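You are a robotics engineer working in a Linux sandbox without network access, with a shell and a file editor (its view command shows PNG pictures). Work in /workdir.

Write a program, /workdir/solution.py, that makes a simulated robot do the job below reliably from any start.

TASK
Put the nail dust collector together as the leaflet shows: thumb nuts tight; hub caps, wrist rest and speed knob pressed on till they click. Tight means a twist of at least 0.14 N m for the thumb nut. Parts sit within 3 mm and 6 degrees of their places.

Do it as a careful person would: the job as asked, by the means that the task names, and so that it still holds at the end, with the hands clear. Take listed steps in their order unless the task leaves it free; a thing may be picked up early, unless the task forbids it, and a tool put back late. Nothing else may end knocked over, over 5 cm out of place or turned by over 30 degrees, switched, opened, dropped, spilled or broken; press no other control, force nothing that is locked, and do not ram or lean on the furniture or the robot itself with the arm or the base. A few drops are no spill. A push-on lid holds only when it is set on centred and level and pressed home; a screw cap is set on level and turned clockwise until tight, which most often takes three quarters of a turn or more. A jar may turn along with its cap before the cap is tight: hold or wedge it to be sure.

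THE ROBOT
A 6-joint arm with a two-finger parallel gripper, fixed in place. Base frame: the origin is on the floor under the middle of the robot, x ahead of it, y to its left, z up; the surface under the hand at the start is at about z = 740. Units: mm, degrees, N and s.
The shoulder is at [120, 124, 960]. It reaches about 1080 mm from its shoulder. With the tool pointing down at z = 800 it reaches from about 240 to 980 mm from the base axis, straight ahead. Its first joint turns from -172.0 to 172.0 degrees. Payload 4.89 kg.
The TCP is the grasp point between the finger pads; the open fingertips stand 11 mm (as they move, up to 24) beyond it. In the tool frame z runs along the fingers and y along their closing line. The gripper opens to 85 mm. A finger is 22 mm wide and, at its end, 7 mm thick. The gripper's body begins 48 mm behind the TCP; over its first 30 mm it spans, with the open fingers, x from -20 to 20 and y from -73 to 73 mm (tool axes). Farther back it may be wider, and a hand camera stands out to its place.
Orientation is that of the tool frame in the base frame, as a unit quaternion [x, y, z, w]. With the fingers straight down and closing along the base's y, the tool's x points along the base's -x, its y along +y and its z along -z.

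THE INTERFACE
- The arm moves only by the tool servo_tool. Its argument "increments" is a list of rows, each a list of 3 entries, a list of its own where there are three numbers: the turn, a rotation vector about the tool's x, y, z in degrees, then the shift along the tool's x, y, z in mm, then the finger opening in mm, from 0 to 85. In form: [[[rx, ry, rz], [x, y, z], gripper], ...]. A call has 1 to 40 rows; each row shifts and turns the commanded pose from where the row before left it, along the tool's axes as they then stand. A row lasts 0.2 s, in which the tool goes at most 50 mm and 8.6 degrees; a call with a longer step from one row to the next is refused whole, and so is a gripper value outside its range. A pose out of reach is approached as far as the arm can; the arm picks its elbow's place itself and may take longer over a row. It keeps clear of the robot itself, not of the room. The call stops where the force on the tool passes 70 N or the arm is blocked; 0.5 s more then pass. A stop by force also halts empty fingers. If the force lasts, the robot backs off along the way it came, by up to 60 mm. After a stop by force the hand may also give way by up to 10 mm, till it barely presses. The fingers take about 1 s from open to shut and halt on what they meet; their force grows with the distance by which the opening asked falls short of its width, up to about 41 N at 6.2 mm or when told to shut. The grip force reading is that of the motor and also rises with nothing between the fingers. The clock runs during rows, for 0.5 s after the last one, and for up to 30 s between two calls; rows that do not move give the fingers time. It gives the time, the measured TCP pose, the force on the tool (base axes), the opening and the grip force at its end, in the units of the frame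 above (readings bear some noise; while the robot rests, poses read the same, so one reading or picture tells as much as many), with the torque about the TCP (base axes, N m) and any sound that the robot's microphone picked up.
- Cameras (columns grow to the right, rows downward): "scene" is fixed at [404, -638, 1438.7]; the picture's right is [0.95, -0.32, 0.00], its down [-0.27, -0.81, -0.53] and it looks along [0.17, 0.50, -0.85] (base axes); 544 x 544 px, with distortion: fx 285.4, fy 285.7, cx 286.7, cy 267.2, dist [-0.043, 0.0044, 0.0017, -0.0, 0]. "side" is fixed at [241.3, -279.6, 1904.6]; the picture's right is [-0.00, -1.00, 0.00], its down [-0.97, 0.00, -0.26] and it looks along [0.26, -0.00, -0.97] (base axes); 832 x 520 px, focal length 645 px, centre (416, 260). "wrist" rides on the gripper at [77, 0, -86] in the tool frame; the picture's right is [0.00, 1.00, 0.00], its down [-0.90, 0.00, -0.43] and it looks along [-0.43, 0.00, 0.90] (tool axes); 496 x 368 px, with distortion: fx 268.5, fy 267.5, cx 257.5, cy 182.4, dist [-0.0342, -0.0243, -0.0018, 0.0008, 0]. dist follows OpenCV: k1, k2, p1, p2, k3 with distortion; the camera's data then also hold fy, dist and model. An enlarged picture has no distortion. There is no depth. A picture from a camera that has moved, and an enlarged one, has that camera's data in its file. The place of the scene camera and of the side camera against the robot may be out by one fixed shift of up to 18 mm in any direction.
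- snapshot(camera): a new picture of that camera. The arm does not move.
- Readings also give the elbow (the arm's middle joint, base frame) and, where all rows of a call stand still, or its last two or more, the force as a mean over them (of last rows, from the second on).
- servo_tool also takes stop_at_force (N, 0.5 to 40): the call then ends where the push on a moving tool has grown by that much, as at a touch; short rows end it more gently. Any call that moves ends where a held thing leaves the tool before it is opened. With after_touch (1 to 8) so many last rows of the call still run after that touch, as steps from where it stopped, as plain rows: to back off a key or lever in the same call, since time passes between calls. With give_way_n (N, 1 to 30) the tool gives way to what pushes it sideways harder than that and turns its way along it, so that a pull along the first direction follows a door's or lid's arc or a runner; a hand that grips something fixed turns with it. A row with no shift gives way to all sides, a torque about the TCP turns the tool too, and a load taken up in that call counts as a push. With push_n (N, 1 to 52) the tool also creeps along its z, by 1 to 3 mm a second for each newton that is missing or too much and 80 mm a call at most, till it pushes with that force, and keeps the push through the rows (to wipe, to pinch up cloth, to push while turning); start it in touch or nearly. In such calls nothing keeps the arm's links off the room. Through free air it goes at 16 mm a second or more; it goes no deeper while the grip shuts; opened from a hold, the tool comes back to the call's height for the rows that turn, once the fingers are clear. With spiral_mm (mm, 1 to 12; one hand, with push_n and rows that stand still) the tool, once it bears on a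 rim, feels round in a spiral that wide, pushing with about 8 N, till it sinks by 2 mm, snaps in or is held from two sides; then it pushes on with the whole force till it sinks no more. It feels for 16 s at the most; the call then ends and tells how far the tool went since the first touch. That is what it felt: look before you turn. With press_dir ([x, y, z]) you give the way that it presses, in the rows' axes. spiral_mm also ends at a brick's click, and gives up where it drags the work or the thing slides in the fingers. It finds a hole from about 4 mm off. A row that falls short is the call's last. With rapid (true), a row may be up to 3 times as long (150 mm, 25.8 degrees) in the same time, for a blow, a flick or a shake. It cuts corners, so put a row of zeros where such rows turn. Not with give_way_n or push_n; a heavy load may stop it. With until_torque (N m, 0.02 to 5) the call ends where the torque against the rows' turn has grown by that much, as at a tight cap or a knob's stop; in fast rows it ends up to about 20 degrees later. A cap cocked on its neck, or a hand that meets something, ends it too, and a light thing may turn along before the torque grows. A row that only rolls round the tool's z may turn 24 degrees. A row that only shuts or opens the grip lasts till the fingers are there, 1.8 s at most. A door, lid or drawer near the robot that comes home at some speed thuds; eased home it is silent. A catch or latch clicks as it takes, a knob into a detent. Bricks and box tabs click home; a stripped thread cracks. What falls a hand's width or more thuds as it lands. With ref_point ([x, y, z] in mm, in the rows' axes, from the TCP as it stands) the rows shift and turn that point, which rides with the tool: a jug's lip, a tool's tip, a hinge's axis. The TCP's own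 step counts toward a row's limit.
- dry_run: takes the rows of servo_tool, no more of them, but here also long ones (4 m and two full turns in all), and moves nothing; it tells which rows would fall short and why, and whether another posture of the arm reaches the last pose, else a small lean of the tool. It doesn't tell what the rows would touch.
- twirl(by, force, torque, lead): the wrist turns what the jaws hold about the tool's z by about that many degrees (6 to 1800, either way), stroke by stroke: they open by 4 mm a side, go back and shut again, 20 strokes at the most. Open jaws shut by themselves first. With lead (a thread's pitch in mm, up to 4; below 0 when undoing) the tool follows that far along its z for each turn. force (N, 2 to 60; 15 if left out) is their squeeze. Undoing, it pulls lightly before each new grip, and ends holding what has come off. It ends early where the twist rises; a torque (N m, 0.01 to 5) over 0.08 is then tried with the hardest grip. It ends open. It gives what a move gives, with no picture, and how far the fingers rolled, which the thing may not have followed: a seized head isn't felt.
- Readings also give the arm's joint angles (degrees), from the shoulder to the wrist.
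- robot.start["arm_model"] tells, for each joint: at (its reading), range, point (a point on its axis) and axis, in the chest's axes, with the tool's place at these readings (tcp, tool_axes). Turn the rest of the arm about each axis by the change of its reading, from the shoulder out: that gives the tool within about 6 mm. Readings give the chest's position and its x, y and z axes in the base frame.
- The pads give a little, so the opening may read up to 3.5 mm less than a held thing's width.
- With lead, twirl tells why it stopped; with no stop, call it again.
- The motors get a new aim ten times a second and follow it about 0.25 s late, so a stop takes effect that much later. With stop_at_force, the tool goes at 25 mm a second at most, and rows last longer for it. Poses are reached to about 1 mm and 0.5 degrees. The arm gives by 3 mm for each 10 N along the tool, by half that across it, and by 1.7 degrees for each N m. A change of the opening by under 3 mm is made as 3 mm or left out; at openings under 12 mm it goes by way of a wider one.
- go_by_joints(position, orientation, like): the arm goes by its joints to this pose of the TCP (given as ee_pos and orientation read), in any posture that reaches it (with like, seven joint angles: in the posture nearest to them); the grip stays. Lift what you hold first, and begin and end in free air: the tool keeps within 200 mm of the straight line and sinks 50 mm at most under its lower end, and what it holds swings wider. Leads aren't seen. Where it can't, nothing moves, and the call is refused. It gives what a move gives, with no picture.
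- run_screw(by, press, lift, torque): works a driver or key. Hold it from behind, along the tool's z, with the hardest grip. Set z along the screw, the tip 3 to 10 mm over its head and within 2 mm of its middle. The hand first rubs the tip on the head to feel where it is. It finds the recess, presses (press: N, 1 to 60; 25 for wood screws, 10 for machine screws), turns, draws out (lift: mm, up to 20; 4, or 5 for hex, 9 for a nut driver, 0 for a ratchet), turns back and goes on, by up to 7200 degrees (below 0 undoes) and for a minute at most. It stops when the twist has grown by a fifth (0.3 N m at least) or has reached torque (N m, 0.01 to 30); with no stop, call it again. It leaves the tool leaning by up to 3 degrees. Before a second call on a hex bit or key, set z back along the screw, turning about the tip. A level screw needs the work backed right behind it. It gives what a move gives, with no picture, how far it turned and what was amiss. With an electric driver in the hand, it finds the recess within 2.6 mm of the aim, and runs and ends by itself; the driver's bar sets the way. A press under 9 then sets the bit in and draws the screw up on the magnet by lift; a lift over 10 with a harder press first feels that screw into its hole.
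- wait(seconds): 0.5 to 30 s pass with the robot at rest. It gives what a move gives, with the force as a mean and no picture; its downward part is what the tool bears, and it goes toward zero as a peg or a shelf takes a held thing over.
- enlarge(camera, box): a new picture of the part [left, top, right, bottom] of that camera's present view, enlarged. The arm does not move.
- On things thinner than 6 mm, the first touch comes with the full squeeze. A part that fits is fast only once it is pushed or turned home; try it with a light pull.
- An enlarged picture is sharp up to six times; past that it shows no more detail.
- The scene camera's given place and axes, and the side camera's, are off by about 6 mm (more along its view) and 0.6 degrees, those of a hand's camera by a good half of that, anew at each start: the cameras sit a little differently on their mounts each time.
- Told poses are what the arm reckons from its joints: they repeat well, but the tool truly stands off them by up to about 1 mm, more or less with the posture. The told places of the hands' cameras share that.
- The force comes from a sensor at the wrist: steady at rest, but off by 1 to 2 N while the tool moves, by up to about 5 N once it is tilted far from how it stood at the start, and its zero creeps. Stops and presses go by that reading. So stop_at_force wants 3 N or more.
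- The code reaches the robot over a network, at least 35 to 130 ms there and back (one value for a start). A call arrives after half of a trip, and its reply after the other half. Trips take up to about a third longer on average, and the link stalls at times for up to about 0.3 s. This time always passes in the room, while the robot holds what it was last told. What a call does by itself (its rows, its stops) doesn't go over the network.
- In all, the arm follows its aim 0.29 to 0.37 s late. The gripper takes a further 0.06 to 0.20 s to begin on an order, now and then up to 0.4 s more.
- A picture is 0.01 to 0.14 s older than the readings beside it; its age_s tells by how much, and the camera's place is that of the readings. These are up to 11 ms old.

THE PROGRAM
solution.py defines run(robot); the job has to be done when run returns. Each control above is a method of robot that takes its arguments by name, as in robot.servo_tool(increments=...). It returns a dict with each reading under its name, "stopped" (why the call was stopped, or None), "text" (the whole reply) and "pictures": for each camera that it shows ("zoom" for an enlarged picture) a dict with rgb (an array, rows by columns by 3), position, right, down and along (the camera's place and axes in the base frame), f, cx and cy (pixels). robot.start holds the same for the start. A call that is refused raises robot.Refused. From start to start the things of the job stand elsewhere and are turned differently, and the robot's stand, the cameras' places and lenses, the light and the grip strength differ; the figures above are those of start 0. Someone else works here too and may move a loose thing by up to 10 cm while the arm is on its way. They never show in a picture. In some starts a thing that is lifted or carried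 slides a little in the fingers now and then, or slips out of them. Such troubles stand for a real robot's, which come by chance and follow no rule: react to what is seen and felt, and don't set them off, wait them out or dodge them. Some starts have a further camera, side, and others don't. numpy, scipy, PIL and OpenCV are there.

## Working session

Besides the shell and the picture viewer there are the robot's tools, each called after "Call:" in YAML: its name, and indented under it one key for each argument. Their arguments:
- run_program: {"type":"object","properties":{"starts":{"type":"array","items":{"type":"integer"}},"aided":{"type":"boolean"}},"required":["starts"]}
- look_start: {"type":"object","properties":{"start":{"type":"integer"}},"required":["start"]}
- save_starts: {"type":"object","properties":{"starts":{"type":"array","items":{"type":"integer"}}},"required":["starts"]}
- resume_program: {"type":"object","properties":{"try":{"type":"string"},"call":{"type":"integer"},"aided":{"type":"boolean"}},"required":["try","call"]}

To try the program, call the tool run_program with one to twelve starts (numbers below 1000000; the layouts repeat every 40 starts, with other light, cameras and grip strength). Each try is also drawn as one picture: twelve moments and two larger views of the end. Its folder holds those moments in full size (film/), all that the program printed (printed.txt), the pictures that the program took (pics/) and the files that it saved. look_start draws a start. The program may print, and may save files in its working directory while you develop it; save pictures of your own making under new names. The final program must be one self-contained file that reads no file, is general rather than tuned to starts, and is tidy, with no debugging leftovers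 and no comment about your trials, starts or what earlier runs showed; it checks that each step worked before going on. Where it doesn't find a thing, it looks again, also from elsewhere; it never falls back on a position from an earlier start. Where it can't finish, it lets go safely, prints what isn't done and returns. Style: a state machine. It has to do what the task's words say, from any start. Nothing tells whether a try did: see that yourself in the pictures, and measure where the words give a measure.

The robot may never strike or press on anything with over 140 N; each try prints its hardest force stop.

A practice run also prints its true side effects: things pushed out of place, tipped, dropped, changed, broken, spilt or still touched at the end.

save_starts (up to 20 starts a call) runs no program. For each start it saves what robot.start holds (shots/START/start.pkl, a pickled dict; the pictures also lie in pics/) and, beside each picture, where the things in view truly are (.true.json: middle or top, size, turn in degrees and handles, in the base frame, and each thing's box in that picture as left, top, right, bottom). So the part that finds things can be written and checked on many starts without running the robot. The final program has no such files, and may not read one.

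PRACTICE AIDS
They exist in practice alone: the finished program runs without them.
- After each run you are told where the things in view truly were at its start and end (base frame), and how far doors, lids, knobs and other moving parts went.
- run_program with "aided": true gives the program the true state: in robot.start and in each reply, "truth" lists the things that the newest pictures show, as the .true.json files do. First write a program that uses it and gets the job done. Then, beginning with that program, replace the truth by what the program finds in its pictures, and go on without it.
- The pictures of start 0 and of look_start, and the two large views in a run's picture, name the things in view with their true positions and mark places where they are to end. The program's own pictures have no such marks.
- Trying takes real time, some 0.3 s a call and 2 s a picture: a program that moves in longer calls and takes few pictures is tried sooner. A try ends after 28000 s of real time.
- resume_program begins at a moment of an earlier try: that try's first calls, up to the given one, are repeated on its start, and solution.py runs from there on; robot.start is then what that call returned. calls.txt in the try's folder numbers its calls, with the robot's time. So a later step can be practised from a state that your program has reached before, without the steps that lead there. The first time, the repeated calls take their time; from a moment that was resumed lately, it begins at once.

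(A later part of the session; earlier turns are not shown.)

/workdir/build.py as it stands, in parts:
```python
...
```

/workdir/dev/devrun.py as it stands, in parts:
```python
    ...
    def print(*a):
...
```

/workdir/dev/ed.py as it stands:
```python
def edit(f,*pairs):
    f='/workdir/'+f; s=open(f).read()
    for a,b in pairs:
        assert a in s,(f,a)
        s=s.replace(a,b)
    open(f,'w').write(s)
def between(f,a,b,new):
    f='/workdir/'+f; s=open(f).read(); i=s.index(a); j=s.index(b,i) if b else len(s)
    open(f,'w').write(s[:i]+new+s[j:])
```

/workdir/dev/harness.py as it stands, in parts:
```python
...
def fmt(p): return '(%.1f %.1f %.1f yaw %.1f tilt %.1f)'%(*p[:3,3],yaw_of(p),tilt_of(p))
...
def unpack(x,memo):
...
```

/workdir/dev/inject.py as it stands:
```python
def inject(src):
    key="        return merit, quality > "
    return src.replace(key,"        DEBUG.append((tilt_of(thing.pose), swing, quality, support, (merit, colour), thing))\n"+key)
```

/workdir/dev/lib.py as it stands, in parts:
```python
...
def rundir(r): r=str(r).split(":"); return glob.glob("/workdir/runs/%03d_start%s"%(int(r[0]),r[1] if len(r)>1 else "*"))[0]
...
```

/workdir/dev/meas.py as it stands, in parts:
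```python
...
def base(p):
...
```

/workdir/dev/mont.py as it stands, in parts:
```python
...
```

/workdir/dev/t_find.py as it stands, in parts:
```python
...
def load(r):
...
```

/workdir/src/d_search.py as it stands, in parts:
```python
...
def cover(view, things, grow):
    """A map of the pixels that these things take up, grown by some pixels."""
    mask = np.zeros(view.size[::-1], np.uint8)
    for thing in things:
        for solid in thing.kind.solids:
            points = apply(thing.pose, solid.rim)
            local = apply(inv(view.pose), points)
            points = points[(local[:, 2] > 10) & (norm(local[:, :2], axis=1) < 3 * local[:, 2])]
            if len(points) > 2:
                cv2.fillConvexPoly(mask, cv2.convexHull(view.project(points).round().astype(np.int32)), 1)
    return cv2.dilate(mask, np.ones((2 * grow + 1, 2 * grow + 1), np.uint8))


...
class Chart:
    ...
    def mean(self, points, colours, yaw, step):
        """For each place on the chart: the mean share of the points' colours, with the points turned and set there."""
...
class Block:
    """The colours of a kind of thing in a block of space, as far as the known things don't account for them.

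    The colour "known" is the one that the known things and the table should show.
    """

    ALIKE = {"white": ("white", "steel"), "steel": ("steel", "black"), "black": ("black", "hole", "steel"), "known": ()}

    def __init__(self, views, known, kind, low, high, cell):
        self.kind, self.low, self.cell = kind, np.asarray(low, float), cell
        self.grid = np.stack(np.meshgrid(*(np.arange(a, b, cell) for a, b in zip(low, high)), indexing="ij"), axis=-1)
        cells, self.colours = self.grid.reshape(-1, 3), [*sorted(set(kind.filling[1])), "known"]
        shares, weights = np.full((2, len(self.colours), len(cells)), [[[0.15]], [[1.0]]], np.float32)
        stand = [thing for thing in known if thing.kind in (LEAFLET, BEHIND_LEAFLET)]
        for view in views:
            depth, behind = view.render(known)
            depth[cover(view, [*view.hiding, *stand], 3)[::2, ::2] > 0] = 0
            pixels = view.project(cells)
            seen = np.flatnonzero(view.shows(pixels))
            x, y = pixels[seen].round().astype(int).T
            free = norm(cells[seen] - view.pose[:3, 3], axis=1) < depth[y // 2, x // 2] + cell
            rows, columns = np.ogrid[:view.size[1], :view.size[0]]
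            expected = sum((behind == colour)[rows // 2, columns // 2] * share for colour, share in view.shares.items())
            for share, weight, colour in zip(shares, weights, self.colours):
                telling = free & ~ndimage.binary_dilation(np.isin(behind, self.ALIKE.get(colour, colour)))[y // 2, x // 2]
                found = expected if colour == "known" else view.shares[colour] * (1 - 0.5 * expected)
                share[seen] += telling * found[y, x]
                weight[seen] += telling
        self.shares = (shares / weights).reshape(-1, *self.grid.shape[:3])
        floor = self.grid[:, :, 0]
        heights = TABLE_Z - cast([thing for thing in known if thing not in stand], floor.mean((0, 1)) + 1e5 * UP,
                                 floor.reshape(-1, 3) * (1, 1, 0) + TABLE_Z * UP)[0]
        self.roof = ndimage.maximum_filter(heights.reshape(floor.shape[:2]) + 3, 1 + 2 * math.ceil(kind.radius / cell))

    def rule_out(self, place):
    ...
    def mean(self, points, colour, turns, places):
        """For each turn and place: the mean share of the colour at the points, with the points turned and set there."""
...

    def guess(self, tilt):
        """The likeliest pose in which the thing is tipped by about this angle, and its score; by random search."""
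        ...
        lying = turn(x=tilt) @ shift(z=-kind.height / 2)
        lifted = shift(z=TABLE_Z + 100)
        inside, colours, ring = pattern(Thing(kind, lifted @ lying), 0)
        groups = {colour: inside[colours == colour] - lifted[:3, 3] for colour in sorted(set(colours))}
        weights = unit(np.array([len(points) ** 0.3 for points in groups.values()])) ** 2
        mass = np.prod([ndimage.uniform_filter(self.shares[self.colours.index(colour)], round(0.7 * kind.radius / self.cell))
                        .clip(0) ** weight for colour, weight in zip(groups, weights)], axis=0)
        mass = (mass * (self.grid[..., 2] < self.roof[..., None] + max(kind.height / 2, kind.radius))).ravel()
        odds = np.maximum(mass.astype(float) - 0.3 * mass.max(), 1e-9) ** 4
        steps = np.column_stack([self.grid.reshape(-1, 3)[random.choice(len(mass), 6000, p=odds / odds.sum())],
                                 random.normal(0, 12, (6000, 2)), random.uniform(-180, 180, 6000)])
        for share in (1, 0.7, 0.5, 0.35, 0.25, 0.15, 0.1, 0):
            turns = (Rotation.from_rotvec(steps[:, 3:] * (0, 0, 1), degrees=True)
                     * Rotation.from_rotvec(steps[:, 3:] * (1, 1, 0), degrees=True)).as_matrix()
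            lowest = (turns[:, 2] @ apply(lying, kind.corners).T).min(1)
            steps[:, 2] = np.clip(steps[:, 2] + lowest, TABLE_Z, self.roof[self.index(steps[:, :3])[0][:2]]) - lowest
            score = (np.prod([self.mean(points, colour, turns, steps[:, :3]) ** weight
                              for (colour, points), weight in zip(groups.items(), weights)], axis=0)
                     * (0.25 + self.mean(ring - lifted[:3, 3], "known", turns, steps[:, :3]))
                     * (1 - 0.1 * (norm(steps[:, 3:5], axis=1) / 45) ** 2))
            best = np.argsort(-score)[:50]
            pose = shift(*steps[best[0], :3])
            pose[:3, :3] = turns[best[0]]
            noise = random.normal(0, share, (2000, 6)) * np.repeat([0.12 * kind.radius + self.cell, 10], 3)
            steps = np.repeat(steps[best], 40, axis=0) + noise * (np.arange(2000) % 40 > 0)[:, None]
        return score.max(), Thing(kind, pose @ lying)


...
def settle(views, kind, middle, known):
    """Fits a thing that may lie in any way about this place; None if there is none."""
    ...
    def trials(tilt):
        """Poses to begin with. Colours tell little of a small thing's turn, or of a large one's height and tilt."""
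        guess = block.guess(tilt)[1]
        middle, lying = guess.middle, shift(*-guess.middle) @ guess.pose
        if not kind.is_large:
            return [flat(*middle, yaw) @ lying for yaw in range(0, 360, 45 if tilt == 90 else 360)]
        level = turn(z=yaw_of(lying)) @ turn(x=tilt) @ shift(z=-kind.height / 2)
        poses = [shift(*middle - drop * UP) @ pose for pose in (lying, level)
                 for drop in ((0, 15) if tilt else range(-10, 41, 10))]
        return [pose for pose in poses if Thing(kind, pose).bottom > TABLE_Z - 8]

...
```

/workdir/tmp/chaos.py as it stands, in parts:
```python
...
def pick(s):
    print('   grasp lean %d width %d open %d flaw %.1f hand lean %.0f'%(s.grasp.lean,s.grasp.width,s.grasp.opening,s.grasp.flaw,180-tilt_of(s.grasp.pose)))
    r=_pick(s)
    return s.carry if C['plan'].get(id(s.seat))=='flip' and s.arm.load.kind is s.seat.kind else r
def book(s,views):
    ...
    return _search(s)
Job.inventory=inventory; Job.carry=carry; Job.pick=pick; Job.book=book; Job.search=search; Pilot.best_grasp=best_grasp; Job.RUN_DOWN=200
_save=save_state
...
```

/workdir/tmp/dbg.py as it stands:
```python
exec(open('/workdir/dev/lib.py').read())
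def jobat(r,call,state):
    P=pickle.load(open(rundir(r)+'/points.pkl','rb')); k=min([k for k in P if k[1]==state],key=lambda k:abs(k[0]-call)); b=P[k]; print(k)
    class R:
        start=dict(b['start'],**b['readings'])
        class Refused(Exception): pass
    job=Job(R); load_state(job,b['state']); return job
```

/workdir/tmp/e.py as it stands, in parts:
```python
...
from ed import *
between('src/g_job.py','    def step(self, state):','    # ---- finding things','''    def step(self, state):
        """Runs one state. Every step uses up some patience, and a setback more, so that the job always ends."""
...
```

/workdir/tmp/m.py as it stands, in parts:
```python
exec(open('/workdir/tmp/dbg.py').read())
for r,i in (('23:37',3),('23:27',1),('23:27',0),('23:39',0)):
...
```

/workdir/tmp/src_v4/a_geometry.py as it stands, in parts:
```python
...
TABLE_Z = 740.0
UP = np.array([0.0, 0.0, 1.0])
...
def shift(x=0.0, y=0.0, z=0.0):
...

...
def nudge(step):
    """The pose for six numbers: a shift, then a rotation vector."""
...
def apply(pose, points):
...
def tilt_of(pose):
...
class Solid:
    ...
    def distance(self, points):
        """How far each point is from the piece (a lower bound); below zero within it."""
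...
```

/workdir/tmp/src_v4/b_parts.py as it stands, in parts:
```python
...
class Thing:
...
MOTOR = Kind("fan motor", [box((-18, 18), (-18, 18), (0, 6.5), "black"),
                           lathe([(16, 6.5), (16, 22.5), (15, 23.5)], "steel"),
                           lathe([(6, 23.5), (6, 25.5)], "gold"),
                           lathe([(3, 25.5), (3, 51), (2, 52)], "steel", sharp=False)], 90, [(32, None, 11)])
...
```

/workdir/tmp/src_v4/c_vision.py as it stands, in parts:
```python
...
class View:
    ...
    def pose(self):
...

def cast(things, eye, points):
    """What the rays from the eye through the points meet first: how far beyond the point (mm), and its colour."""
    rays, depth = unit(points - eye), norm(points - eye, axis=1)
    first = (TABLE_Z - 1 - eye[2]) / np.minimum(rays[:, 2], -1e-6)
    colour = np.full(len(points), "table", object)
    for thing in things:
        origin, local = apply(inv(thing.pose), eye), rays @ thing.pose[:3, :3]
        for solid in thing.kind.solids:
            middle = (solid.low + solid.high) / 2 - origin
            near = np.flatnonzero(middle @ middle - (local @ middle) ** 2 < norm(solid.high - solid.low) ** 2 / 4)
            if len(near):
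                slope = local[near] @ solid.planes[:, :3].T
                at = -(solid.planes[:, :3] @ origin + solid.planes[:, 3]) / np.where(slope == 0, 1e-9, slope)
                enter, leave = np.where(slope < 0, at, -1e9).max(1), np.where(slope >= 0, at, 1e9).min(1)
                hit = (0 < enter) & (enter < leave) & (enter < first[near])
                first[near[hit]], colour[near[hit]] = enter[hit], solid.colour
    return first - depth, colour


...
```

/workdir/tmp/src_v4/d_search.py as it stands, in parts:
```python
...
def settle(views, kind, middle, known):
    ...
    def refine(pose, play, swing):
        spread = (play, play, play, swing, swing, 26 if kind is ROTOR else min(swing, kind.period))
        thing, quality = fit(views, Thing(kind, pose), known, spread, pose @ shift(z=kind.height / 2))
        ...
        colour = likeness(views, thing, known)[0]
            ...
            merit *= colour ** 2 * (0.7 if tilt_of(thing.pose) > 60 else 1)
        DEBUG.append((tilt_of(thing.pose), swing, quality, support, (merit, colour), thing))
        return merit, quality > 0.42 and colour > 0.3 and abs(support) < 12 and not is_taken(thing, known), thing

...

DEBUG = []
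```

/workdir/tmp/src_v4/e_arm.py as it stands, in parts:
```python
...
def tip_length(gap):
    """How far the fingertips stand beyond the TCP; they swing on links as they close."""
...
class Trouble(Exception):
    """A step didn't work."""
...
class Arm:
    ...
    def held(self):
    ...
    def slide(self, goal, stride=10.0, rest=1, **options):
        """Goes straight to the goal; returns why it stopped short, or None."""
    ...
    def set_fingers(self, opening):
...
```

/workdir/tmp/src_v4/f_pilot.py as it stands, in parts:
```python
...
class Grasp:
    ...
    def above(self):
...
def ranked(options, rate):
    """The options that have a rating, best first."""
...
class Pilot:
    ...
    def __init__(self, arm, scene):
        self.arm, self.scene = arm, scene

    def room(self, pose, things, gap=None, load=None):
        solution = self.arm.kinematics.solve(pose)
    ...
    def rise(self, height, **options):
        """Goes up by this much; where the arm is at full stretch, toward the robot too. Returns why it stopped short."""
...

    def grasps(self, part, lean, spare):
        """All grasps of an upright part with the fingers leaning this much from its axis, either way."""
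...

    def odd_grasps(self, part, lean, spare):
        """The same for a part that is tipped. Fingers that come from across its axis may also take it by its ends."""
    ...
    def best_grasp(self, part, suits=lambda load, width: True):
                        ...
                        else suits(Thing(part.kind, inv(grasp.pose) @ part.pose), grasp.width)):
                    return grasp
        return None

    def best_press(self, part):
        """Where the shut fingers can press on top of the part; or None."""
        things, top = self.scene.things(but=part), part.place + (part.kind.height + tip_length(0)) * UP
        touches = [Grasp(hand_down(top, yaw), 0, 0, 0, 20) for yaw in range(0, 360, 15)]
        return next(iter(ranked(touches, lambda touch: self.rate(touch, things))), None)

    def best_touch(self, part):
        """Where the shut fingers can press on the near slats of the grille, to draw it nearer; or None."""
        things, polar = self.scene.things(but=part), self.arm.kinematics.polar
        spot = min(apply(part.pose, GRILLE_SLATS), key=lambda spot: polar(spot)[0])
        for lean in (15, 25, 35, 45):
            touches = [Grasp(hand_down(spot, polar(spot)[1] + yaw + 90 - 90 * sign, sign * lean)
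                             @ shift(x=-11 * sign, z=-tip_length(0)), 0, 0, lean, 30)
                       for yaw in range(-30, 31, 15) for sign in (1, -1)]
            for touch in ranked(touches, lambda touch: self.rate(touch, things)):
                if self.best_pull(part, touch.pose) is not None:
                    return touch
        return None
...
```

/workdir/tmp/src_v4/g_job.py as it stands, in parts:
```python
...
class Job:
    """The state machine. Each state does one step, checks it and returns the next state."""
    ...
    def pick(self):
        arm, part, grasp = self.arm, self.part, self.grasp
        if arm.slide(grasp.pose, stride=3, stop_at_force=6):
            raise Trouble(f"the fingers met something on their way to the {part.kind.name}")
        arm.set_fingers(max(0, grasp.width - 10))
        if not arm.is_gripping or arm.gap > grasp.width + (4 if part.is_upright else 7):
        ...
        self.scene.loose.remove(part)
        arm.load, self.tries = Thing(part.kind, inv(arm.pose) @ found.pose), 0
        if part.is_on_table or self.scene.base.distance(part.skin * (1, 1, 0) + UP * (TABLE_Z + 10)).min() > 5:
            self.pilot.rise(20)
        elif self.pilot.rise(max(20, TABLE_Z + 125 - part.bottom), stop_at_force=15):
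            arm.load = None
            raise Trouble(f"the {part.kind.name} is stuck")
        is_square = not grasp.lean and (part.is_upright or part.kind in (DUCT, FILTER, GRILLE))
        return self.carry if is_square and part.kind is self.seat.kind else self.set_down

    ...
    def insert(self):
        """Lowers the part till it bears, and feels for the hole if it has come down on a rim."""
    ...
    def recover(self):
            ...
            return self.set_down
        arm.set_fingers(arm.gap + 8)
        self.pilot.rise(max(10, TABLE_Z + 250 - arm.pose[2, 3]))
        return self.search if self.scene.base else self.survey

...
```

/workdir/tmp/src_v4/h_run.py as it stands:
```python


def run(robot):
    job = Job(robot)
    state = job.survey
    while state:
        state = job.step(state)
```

View /workdir/tmp/a.png

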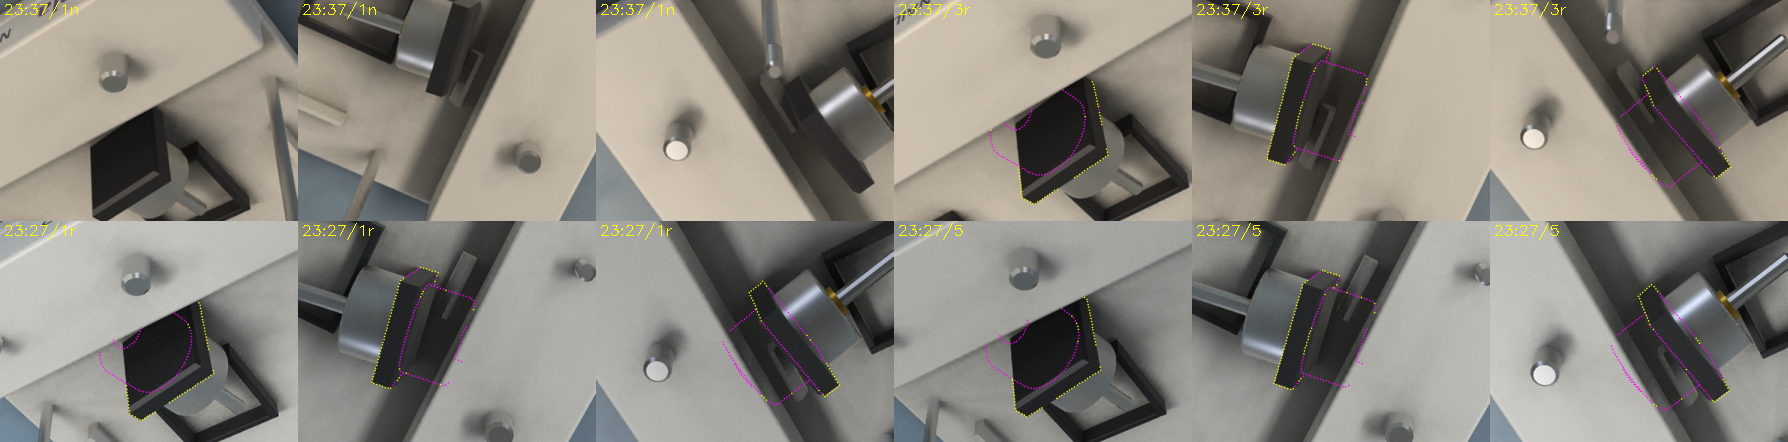

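```bash
cd /workdir; cat > tmp/prof.py <<'E'
exec(open('/workdir/dev/lib.py').read())
import cProfile,pstats
f=unpack(pickle.load(open(rundir('23:24')+'/settles.pkl','rb'))[1],{})
print(len(f['known']))
pr=cProfile.Profile(); pr.enable(); t=settle(f['views'],f['kind'],f['middle'],f['known']); pr.disable()
print(fmt(t.pose))
pstats.Stats(pr).sort_stats('tottime').print_stats(12)
E
python tmp/prof.py | cut -c1-150
```

```text
16
(700.6 -287.2 779.0 yaw -64.0 tilt 21.4)
         11120513 function calls (11091067 primitive calls) in 32.961 seconds

   Ordered by: internal time
   List reduced from 330 to 12 due to restriction <12>

   ncalls  tottime  percall  cumtime  percall filename:lineno(function)
     2662    9.320    0.004   16.542    0.006 /workdir/src/c_vision.py:116(cast)
   293448    3.690    0.000    3.690    0.000 {method 'reduce' of 'numpy.ufunc' objects}
      780    1.134    0.001    5.748    0.007 /workdir/src/c_vision.py:157(_silhouettes)
     3333    1.021    0.000    1.021    0.000 {remap}
      780    0.986    0.001    3.376    0.004 /workdir/src/c_vision.py:178(_probe)
    79325    0.564    0.000    0.602    0.000 /workdir/src/a_geometry.py:52(apply)
      468    0.483    0.001    2.754    0.006 /workdir/src/c_vision.py:217(support)
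   124453    0.482    0.000    0.482    0.000 {method 'astype' of 'numpy.ndarray' objects}
```

```bash
cd /workdir; python dev/short.py 23:34 26 240 | cut -c1-700; python dev/short.py 23:28 276 400 | cut -c1-600
```

```text
 |inventory st15/15
  !! PLAN [(0, 'late'), (1, None), (2, None), (3, 'late'), (4, 'late'), (5, 'late'), (13, 'late'), (14, 'side')]
#26 fan motor t=47 |locate |pick |carry
  !! CHAOS late fan motor <the held thing left the tool h>
  !! carry: dropped |recover |search st8/8
  !! settle0 fan motor n=6 at [ 455. -272. 766.] -> tilt 0 z 0 true tilt 0 err [-0.5 0.1 0. ] 0:0.91/0.73 76:0.12/0.44 78:0.19/0.60 20s
#62 fan motor t=138 |locate |pick |carry |align |insert <TOUCH h0.4> |release height 0.4 |check
#80 fan motor t=176 |locate |pick |carry |align mv[-0 0.2 -2.1 -0 0 1.1] mv[-0.4 -0.2 -2.9 -0.3 0.1 2.4] |insert <TOUCH h6.4> <push10 spiral it sank and bears again, or is held from two sides h0.2> <push4  h0.1> |release height 0.1 |check
#100 fan rotor t=216 |locate |pick f19 q.59 f20 q.59 |carry |align |insert <TOUCH h-1.3> |release height -1.3 |check
#118 fan rotor t=252 |locate |pick f29 q.57 f30 q.57 |carry
  !! CHAOS late fan rotor
  !! carry: dropped |recover |search st4/5
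  !! settle1 fan rotor n=6 at [ 636. -376. 764.] -> tilt 160 z 13 true tilt 160 err [-0.4 -0.4 1.1] 160:0.61/0.95 160:0.61/0.95 160:0.61/0.95 48s
#154 fan rotor t=336 |locate |pick g(165 75 85 5.5 18)
  !! pick: the fingers didn't close on the fan rotor |recover |search st4/5
  !! settle2 fan rotor n=6 at [ 632. -381. 770.] -> tilt 158 z 13 true tilt 158 err [-0.2 -0.6 0.6] 158:0.60/0.94 158:0.60/0.94 158:0.60/0.94 106s
#187 fan rotor t=447 |locate |pick g(135 75 85 -5.5 23) |set_down lean 135 <TOUCH h-0.2> |search st5/5
  !! settle3 fan rotor n=6 at [ 482. -271. 749.] -> tilt 0 z -0 true tilt 0 err [-0.4 -0.4 0. ] 0:0.67/0.96 179:0.40/0.92 86:0.08/0.64 66s
#222 fan rotor t=560 |locate f31 q.63 |pick f32 q.54 f33 q.55 |carry |align f34 q.54 ERR[-1.6 -0.2 -0.6 y2.7 t0] f35 q.58 ERR[-1.7 -0.1 -1 y2.4 t0] f36 q.57 |insert <TOUCH h-0.2> |release height -0.2 |check f40 q.63 f41 q.63
#240 hub cap t=610 |locate

#276 hub cap t=692 |locate |pick g(15 18 28 0.1 20) |set_down lean 15 <TOUCH h-54.8> |search st4/4
  !! settle5 hub cap n=6 at [ 480. -401. 747.] -> tilt 0 z -0 true tilt 0 err [-0.3 -0.4 0.5] 0:0.98/0.96 179:0.74/0.83 71:0.44/0.95 34s
#311 hub cap t=804 |locate |pick |carry |align |insert <TOUCH h5.8> <push10  h1.4> <push4  h1.6> |press height 1.6 <push30  h-3.4 snap> <push4  h-3.3> |release height -3.3 |check
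#333 hub cap t=852 |locate |pick |carry
  !! CHAOS late hub cap
  !! carry: dropped |recover |search
#357 speed knob t=905 |locate |pick |carry
  !! CHAOS late speed knob
  !! carry: dropped |recover |search st1/2
  !! settle6 speed knob n=6 at [ 542. -499. 785.] -> tilt 0 z 34 true tilt 0 err [-0.8 -0.7 -0. ] 2:0.87/0.95 2:0.86/0.95 2:0.86/0.95 48s
#393 speed knob t=988 |locate |pick
```

```bash
cd /workdir; cat > tmp/capreach.py <<'E'
exec(open('/workdir/tmp/dbg.py').read())
import multiprocessing, dataclasses
def work(s):
    r='23:%d'%s
    job=jobat(r,10000,'locate'); p=job.part; P=job.pilot
    things=job.scene.things(but=p); t0=time.time(); rng=np.random.default_rng(0)
    def room(g):
        r=P.room(g.pose,things,g.opening)
        if r<-4: return r
        return min(r,*(P.room(g.pose@shift(z=-b),things,g.opening) for b in (12,28,g.approach)),P.room(g.pose,[p],g.opening))
    G=[g for lean in range(0,181,15) for g in P.odd_grasps(p,lean,6)]
    G=sorted(G,key=lambda g:-room(g))[:12]
    r0=room(G[0])
    H=[]
    for g in G:
        tip=shift(z=tip_length(g.width)-4)
        for k in range(60):
            st=rng.uniform(-1,1,6)*(2.5,1.5,1,8,8,10)
            H.append(dataclasses.replace(g,pose=g.pose@tip@nudge(st)@inv(tip)))
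    H=sorted(H,key=lambda g:-room(g))
    return s,round(r0,1),[(round(room(g),1),g.lean,g.width,round(g.flaw,1),round(180-tilt_of(g.pose))) for g in H[:3]],'%.0fs'%(time.time()-t0)
for o in multiprocessing.Pool(2).imap(work,(20,24,31,34,39)): print(o)
E
python tmp/capreach.py | sed 's/np.float64//g'
```

```text
(377, 'locate')
(276, 'locate')
(20, (-0.2), [((0.0), 105, 18, (5.4), 18), ((-0.1), 90, 18, (5.4), 18), ((-0.2), 90, 18, (5.4), 17)], '27s')
(24, (-1.1), [((0.4), 120, 18, (3.4), 31), ((-0.0), 90, (13.0), (5.5), 32), ((-0.1), 90, (13.0), (2.5), 29)], '39s')
(31, (-0.6), [((0.7), 90, (13.0), (4.5), 36), ((0.6), 90, (13.0), (7.0), 33), ((0.6), 90, (13.0), (7.0), 29)], '24s')
(34, (0.4), [((0.9), 60, 18, (2.5), 30), ((0.9), 60, 18, (5.0), 32), ((0.9), 60, 18, (5.0), 27)], '32s')
(39, (-0.4), [((0.1), 90, (13.0), (7.2), 5), ((0.1), 90, (13.0), (7.2), 8), ((-0.0), 90, (13.0), (1.7), 7)], '33s')
```

```bash
cd /workdir; python - <<'E'
import sys; sys.path.insert(0,'/workdir/dev')
from ed import *
edit('src/c_vision.py',("""        for solid in thing.kind.solids:
            middle = (solid.low + solid.high) / 2 - origin
            near = np.flatnonzero(middle @ middle - (local @ middle) ** 2 < norm(solid.high - solid.low) ** 2 / 4)
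            if len(near):
""","""        for solid in thing.kind.solids if len(passing(origin, local, thing.kind)) else ():
            near = passing(origin, local, solid)
            if len(near):
"""),("""def cast(things, eye, points):""",'''def passing(origin, rays, body):
    """Which of the rays pass through the ball round a solid or a kind of thing."""
    middle, size = (body.low + body.high) / 2 - origin, body.high - body.low
    return np.flatnonzero(middle @ middle - (rays @ middle) ** 2 < size @ size / 4)


def cast(things, eye, points):'''))
edit('src/d_search.py',
('''    The colour "known" is the one that the known things and the table should show.
''','''    The colour "known" is the one that the known things and the table should show; "taken" marks their insides.
'''),
("""        self.shares = (shares / weights).reshape(-1, *self.grid.shape[:3])
        floor = self.grid[:, :, 0]
        heights = TABLE_Z - cast([thing for thing in known if thing not in stand], floor.mean((0, 1)) + 1e5 * UP,
                                 floor.reshape(-1, 3) * (1, 1, 0) + TABLE_Z * UP)[0]
        self.roof = ndimage.maximum_filter(heights.reshape(floor.shape[:2]) + 3, 1 + 2 * math.ceil(kind.radius / cell))
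""","""        floor, known = self.grid[:, :, 0], [thing for thing in known if thing not in stand]
        heights = TABLE_Z - cast(known, floor.mean((0, 1)) + 1e5 * UP, floor.reshape(-1, 3) * (1, 1, 0) + TABLE_Z * UP)[0]
        heights = heights.reshape(floor.shape[:2])
        self.roof = ndimage.maximum_filter(heights + 3, 1 + 2 * math.ceil(kind.radius / cell))
        taken = (self.grid[..., 2] < heights[..., None]).ravel()
        taken[taken] = np.any([thing.distance(cells[taken]) < -2 for thing in known], axis=0)
        self.colours.append("taken")
        self.shares = np.vstack([shares / weights, taken]).reshape(-1, *self.grid.shape[:3])
"""),
("""        odds = np.maximum(mass""","""        skin = apply(lying, random.permutation(kind.skin)[:40])
        odds = np.maximum(mass"""),
("""                     * (1 - 0.1 * (norm""","""                     / (1 + 6 * self.mean(skin, "taken", turns, steps[:, :3]))
                     * (1 - 0.1 * (norm"""))
edit('src/f_pilot.py',
("""        self.arm, self.scene = arm, scene

    def room(""","""        self.arm, self.scene, self.random = arm, scene, np.random.default_rng(0)

    def room("""),
("""    def grasps(self, part, lean, spare):""",'''    def back_out(self, **options):
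        """Draws leaning fingers back the way they came, if they would catch on something straight above."""
        pose, things = self.arm.pose, self.scene.things()
        up, back = (min(self.room(shift(*length * way) @ pose, things) for length in (8, 16, 28, 45))
                    for way in (UP, -pose[:3, 2]))
        return up < min(back, 2.5) - 0.5 and self.arm.slide(pose @ shift(z=-45), stride=4, **options)

    def grasps(self, part, lean, spare):'''),
("""                    return grasp
        return None

    def best_press""",'''                    return grasp
        return None if part.kind.is_large else self.tight_grasp(part)

    def tight_grasp(self, part):
        """For a part that is hemmed in: a grasp that may brush past things, not the same one each time; or None."""
        things = self.scene.things(but=part)

        def rate(grasp):
            room = self.room(grasp.pose, things, grasp.opening)
            if room > -2.5 and self.room(grasp.pose, [part], grasp.opening) > 0.5:
                room = min(room, 2.5, *(self.room(grasp.pose @ shift(z=-back), things, grasp.opening)
                                        for back in (12, 28, grasp.approach)))
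                if room > -2.5:
                    return room - grasp.flaw / 8 + self.random.uniform(0, 0.7)
            return None

        grasps = (grasp for lean in range(0, 181, 15) for grasp in self.odd_grasps(part, lean, 6))
        return next(iter(ranked(grasps, rate)), None)

    def best_press'''))
edit('src/g_job.py',
("""        if arm.slide(grasp.pose, stride=3, stop_at_force=6):
            raise Trouble(f"the fingers met something on their way to the {part.kind.name}")
""","""        if arm.slide(grasp.pose, stride=3, stop_at_force=6) and norm((arm.pose - grasp.pose)[:3, 3]) > 2.5:
            raise Trouble(f"the fingers met something on their way to the {part.kind.name}")
"""),
("""        arm.load, self.tries = Thing(part.kind, inv(arm.pose) @ found.pose), 0
        if part.is_on_table or self.scene.base.distance(part.skin * (1, 1, 0) + UP * (TABLE_Z + 10)).min() > 5:
            self.pilot.rise(20)
        elif self.pilot.rise(max(20, TABLE_Z + 125 - part.bottom), stop_at_force=15):
            arm.load = None
            raise Trouble(f"the {part.kind.name} is stuck")
        is_square = not grasp.lean""",'''        arm.load, arm.heard, self.tries = Thing(part.kind, inv(arm.pose) @ found.pose), "", 0
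        return self.lift

    def lift(self):
        """Takes the part up; with care, if it lies on the base."""
        arm, pilot, part = self.arm, self.pilot, self.part
        is_stuck = pilot.back_out(stop_at_force=15)
        if part.is_on_table or self.scene.base.distance(part.skin * (1, 1, 0) + UP * (TABLE_Z + 10)).min() > 5:
            is_stuck = is_stuck or pilot.rise(20)
        else:
            is_stuck = is_stuck or pilot.rise(max(20, TABLE_Z + 125 - arm.held.bottom), stop_at_force=15)
        if is_stuck:
            arm.load = None
            raise Trouble(f"the {part.kind.name} is stuck")
        is_square = not self.grasp.lean'''),
("""        arm.set_fingers(arm.gap + 8)
""","""        arm.set_fingers(arm.gap + 8)
        self.pilot.back_out()
"""))
edit('tmp/chaos.py',("    r=_pick(s)\n","    return _pick(s)\n_lift=Job.lift\ndef lift(s):\n    r=_lift(s)\n"),("Job.pick=pick;","Job.pick=pick; Job.lift=lift;"))
E
python dev/t_find.py 23:37 23:27 | cut -c1-400
```

```text
23:37 [(0, 26, 6), (1, 50, 6), (2, 98, 12), (3, 144, 17), (4, 211, 6), (5, 233, 11), (6, 284, 6), (7, 306, 11)]
23:27 [(0, 26, 6), (1, 48, 5), (2, 76, 5), (3, 110, 11), (4, 142, 16), (5, 177, 6), (6, 212, 6), (7, 300, 5), (8, 333, 6), (9, 385, 5)]
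```

```bash
cd /workdir; python dev/t_find.py 23:37/1 23:37/2 23:37/4 23:37/6 23:27/2 23:27/3 23:27/1 23:39/1 23:20/1 23:24/1 23:31/1 23:28/1| cut -c1-300
```

```text
23:37/1 fan motor true ([593.0, -326.0, 768.0], 97): [0.34 t91 e47] [0.31 t104 e147] [0.28 t85 e198] 8s
23:37/2 fan motor true ([593.0, -326.0, 768.0], 97): [0.34 t86 e46] [0.33 t101 e148] [0.31 t88 e206] 22s
23:37/2 speed knob true []: [0.24 t179 e[ 343. -560.  748.]] [0.23 t179 e[ 339. -372.  748.]] [0.22 t178 e[ 343. -524.  748.]] 24s
23:37/2 hub cap true []: [0.21 t75 e[ 738. -691.  756.]] [0.14 t6 e[ 395. -474.  758.]] [0.13 t168 e[ 467. -591.  756.]] 24s
23:37/2 fan rotor true []: [0.20 t18 e[ 505. -732.  761.]] [0.20 t27 e[ 616. -561.  763.]] [0.12 t163 e[ 853. -528.  753.]] 12s
23:37/2 wrist rest true []: [0.26 t179 e[ 701. -105.  767.]] [0.22 t154 e[ 707. -145.  847.]] [0.20 t179 e[ 710. -191.  767.]] 10s
23:37/4 fan motor true ([593.0, -326.0, 768.0], 97): [0.30 t92 e46] [0.30 t84 e146] [0.28 t92 e217] 13s
23:37/4 speed knob true []: [0.25 t90 e[ 337. -554.  753.]] [0.24 t90 e[ 337. -325.  753.]] [0.23 t90 e[ 337. -522.  754.]] 17s
23:37/4 hub cap true []: [0.14 t7 e[ 750. -688.  750.]] [0.14 t175 e[ 394. -472.  762.]] [0.13 t173 e[ 468. -595.  757.]] 18s
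23:37/4 fan rotor true []: [0.17 t4 e[ 603. -565.  755.]] [0.17 t9 e[ 491. -742.  753.]] [0.14 t76 e[ 488. -699.  792.]] 10s
23:37/4 wrist rest true []: [0.23 t173 e[ 703. -144.  797.]] [0.20 t163 e[ 707. -163.  872.]] [0.15 t175 e[702. -53. 772.]] 8s
23:37/6 fan motor true ([593.0, -326.0, 768.0], 97): [0.31 t87 e48] [0.30 t96 e151] [0.28 t91 e212] 14s
23:37/6 speed knob true []: [0.26 t90 e[ 337. -553.  755.]] [0.23 t89 e[ 337. -379.  755.]] [0.23 t90 e[ 337. -325.  753.]] 16s
23:37/6 hub cap true []: [0.14 t83 e[ 737. -689.  757.]] [0.14 t175 e[ 394. -472.  758.]] [0.13 t161 e[ 465. -591.  756.]] 17s
23:37/6 fan rotor true []: [0.19 t9 e[ 494. -739.  752.]] [0.17 t17 e[ 605. -567.  760.]] [0.14 t70 e[ 478. -701.  784.]] 10s
23:37/6 wrist rest true []: [0.23 t162 e[ 705. -140.  798.]] [0.20 t165 e[ 707. -168.  867.]] [0.15 t145 e[699. -54. 803.]] 10s
23:27/2 fan motor true ([709.0, -398.0, 768.0], 97): [0.34 t93 e18] [0.30 t81 e57] [0.29 t76 e68] 5s
23:27/3 fan motor true ([709.0, -398.0, 768.0], 97): [0.35 t91 e47] [0.30 t91 e333] [0.31 t94 e235] 22s
23:27/3 speed knob true []: [0.28 t89 e[432.  64. 753.]] [0.26 t90 e[432. -36. 754.]] [0.26 t90 e[433. 177. 754.]] 25s
23:27/3 hub cap true []: [0.16 t167 e[ 821. -653.  756.]] [0.15 t174 e[ 504. -262.  747.]] [0.13 t94 e[436. 136. 751.]] 23s
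23:27/3 fan rotor true []: [0.18 t3 e[ 496. -574.  753.]] [0.17 t2 e[ 566. -705.  750.]] [0.12 t80 e[ 923. -125.  780.]] 15s
23:27/3 wrist rest true []: [0.25 t170 e[ 837. -114.  783.]] [0.18 t165 e[ 814. -137.  853.]] [0.15 t176 e[856. -32. 770.]] 10s
23:27/1 fan motor true ([709.0, -400.0, 768.0], 97): [0.35 t92 e10] [0.30 t75 e57] [0.29 t25 e46] 8s
23:39/1 fan motor true ([624.0, -374.0, 768.0], 97): [0.38 t88 e12] [0.29 t21 e63] [0.29 t86 e217] 8s
23:20/1 fan motor true ([613.0, -421.0, 778.0], 0): [0.41 t18 e12] [0.30 t14 e43] [0.29 t20 e41] 7s
23:24/1 thumb nut true []: [0.47 t88 e[796.   2. 780.]] [0.44 t10 e[798.  34. 804.]] [0.44 t12 e[800.  68. 803.]] 25s
23:31/1 fan motor true ([529.0, -451.0, 781.0], 15): [0.45 t4 e5] [0.25 t9 e39] [0.24 t26 e90] 7s
23:28/1 fan motor true ([572.0, -399.0, 800.0], 0): [0.48 t7 e5] [0.29 t4 e38] [0.29 t17 e75] 5s
```

```bash
cd /workdir; cp tmp/src_v4/d_search.py src/d_search.py; python - <<'E'
import sys; sys.path.insert(0,'/workdir/dev')
from ed import *
edit('src/d_search.py',("        DEBUG.append((tilt_of(thing.pose), swing, quality, support, (merit, colour), thing))\n",""),("\n\nDEBUG = []\n","\n\n"),
("""        guess = block.guess(tilt)[1]
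        middle, lying = guess.middle, shift(*-guess.middle) @ guess.pose
""","""        guess = block.guess(tilt)[1]
        middle = apply(guess.pose, 3 * UP) if kind is MOTOR else guess.middle  # a motor shows best by its black foot
        lying = shift(*-middle) @ guess.pose
"""))
E
python dev/t_settle.py 23:37/0 23:37/1 23:37/3 23:37/6 23:27/0 23:27/1 23:27/2 23:27/3 23:27/5 23:27/6 23:39/0 23:31/0
```

```text
BAD 23:37/0 motor t97: t102 e24 q0.16 c0.64 s1 rival 1.21
ok  23:37/1 motor t97: t98 e2 q0.68 c0.78 s0 rival 0.16
ok  23:37/3 motor t97: t98 e2 q0.68 c0.80 s-0 rival 0.22
ok  23:37/6 motor t97: t98 e2 q0.65 c0.84 s-0 rival 0.23
ok  23:27/0 motor t97: t98 e2 q0.70 c0.82 s0 rival 0.17
ok  23:27/1 motor t97: t98 e1 q0.71 c0.84 s0 rival 0.26
BAD 23:27/2 motor t97: t85 e45 q0.23 c0.67 s-2 rival 1.83
ok  23:27/3 motor t97: t98 e1 q0.71 c0.82 s1 rival 0.20
ok  23:27/5 motor t97: t98 e1 q0.70 c0.84 s1 rival 0.29
ok  23:27/6 motor t97: t99 e1 q0.74 c0.77 s0 rival 0.07
ok  23:39/0 motor t97: t99 e2 q0.64 c0.85 s0 rival 0.21
ok  23:31/0 motor t15: t15 e2 q0.72 c0.78 s-0 rival -0.04
```

```bash
cd /workdir; (cat tmp/chaos.py; echo "PLAN=lambda rng:[(0,None),(1,None),(2,None),(3,None),(4,'late'),(5,'late'),(14,'flip')]"; echo "REAL=1700") > tmp/x5.py; python build.py dev --extra tmp/x5.py
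```

```text
built 2089 lines
```

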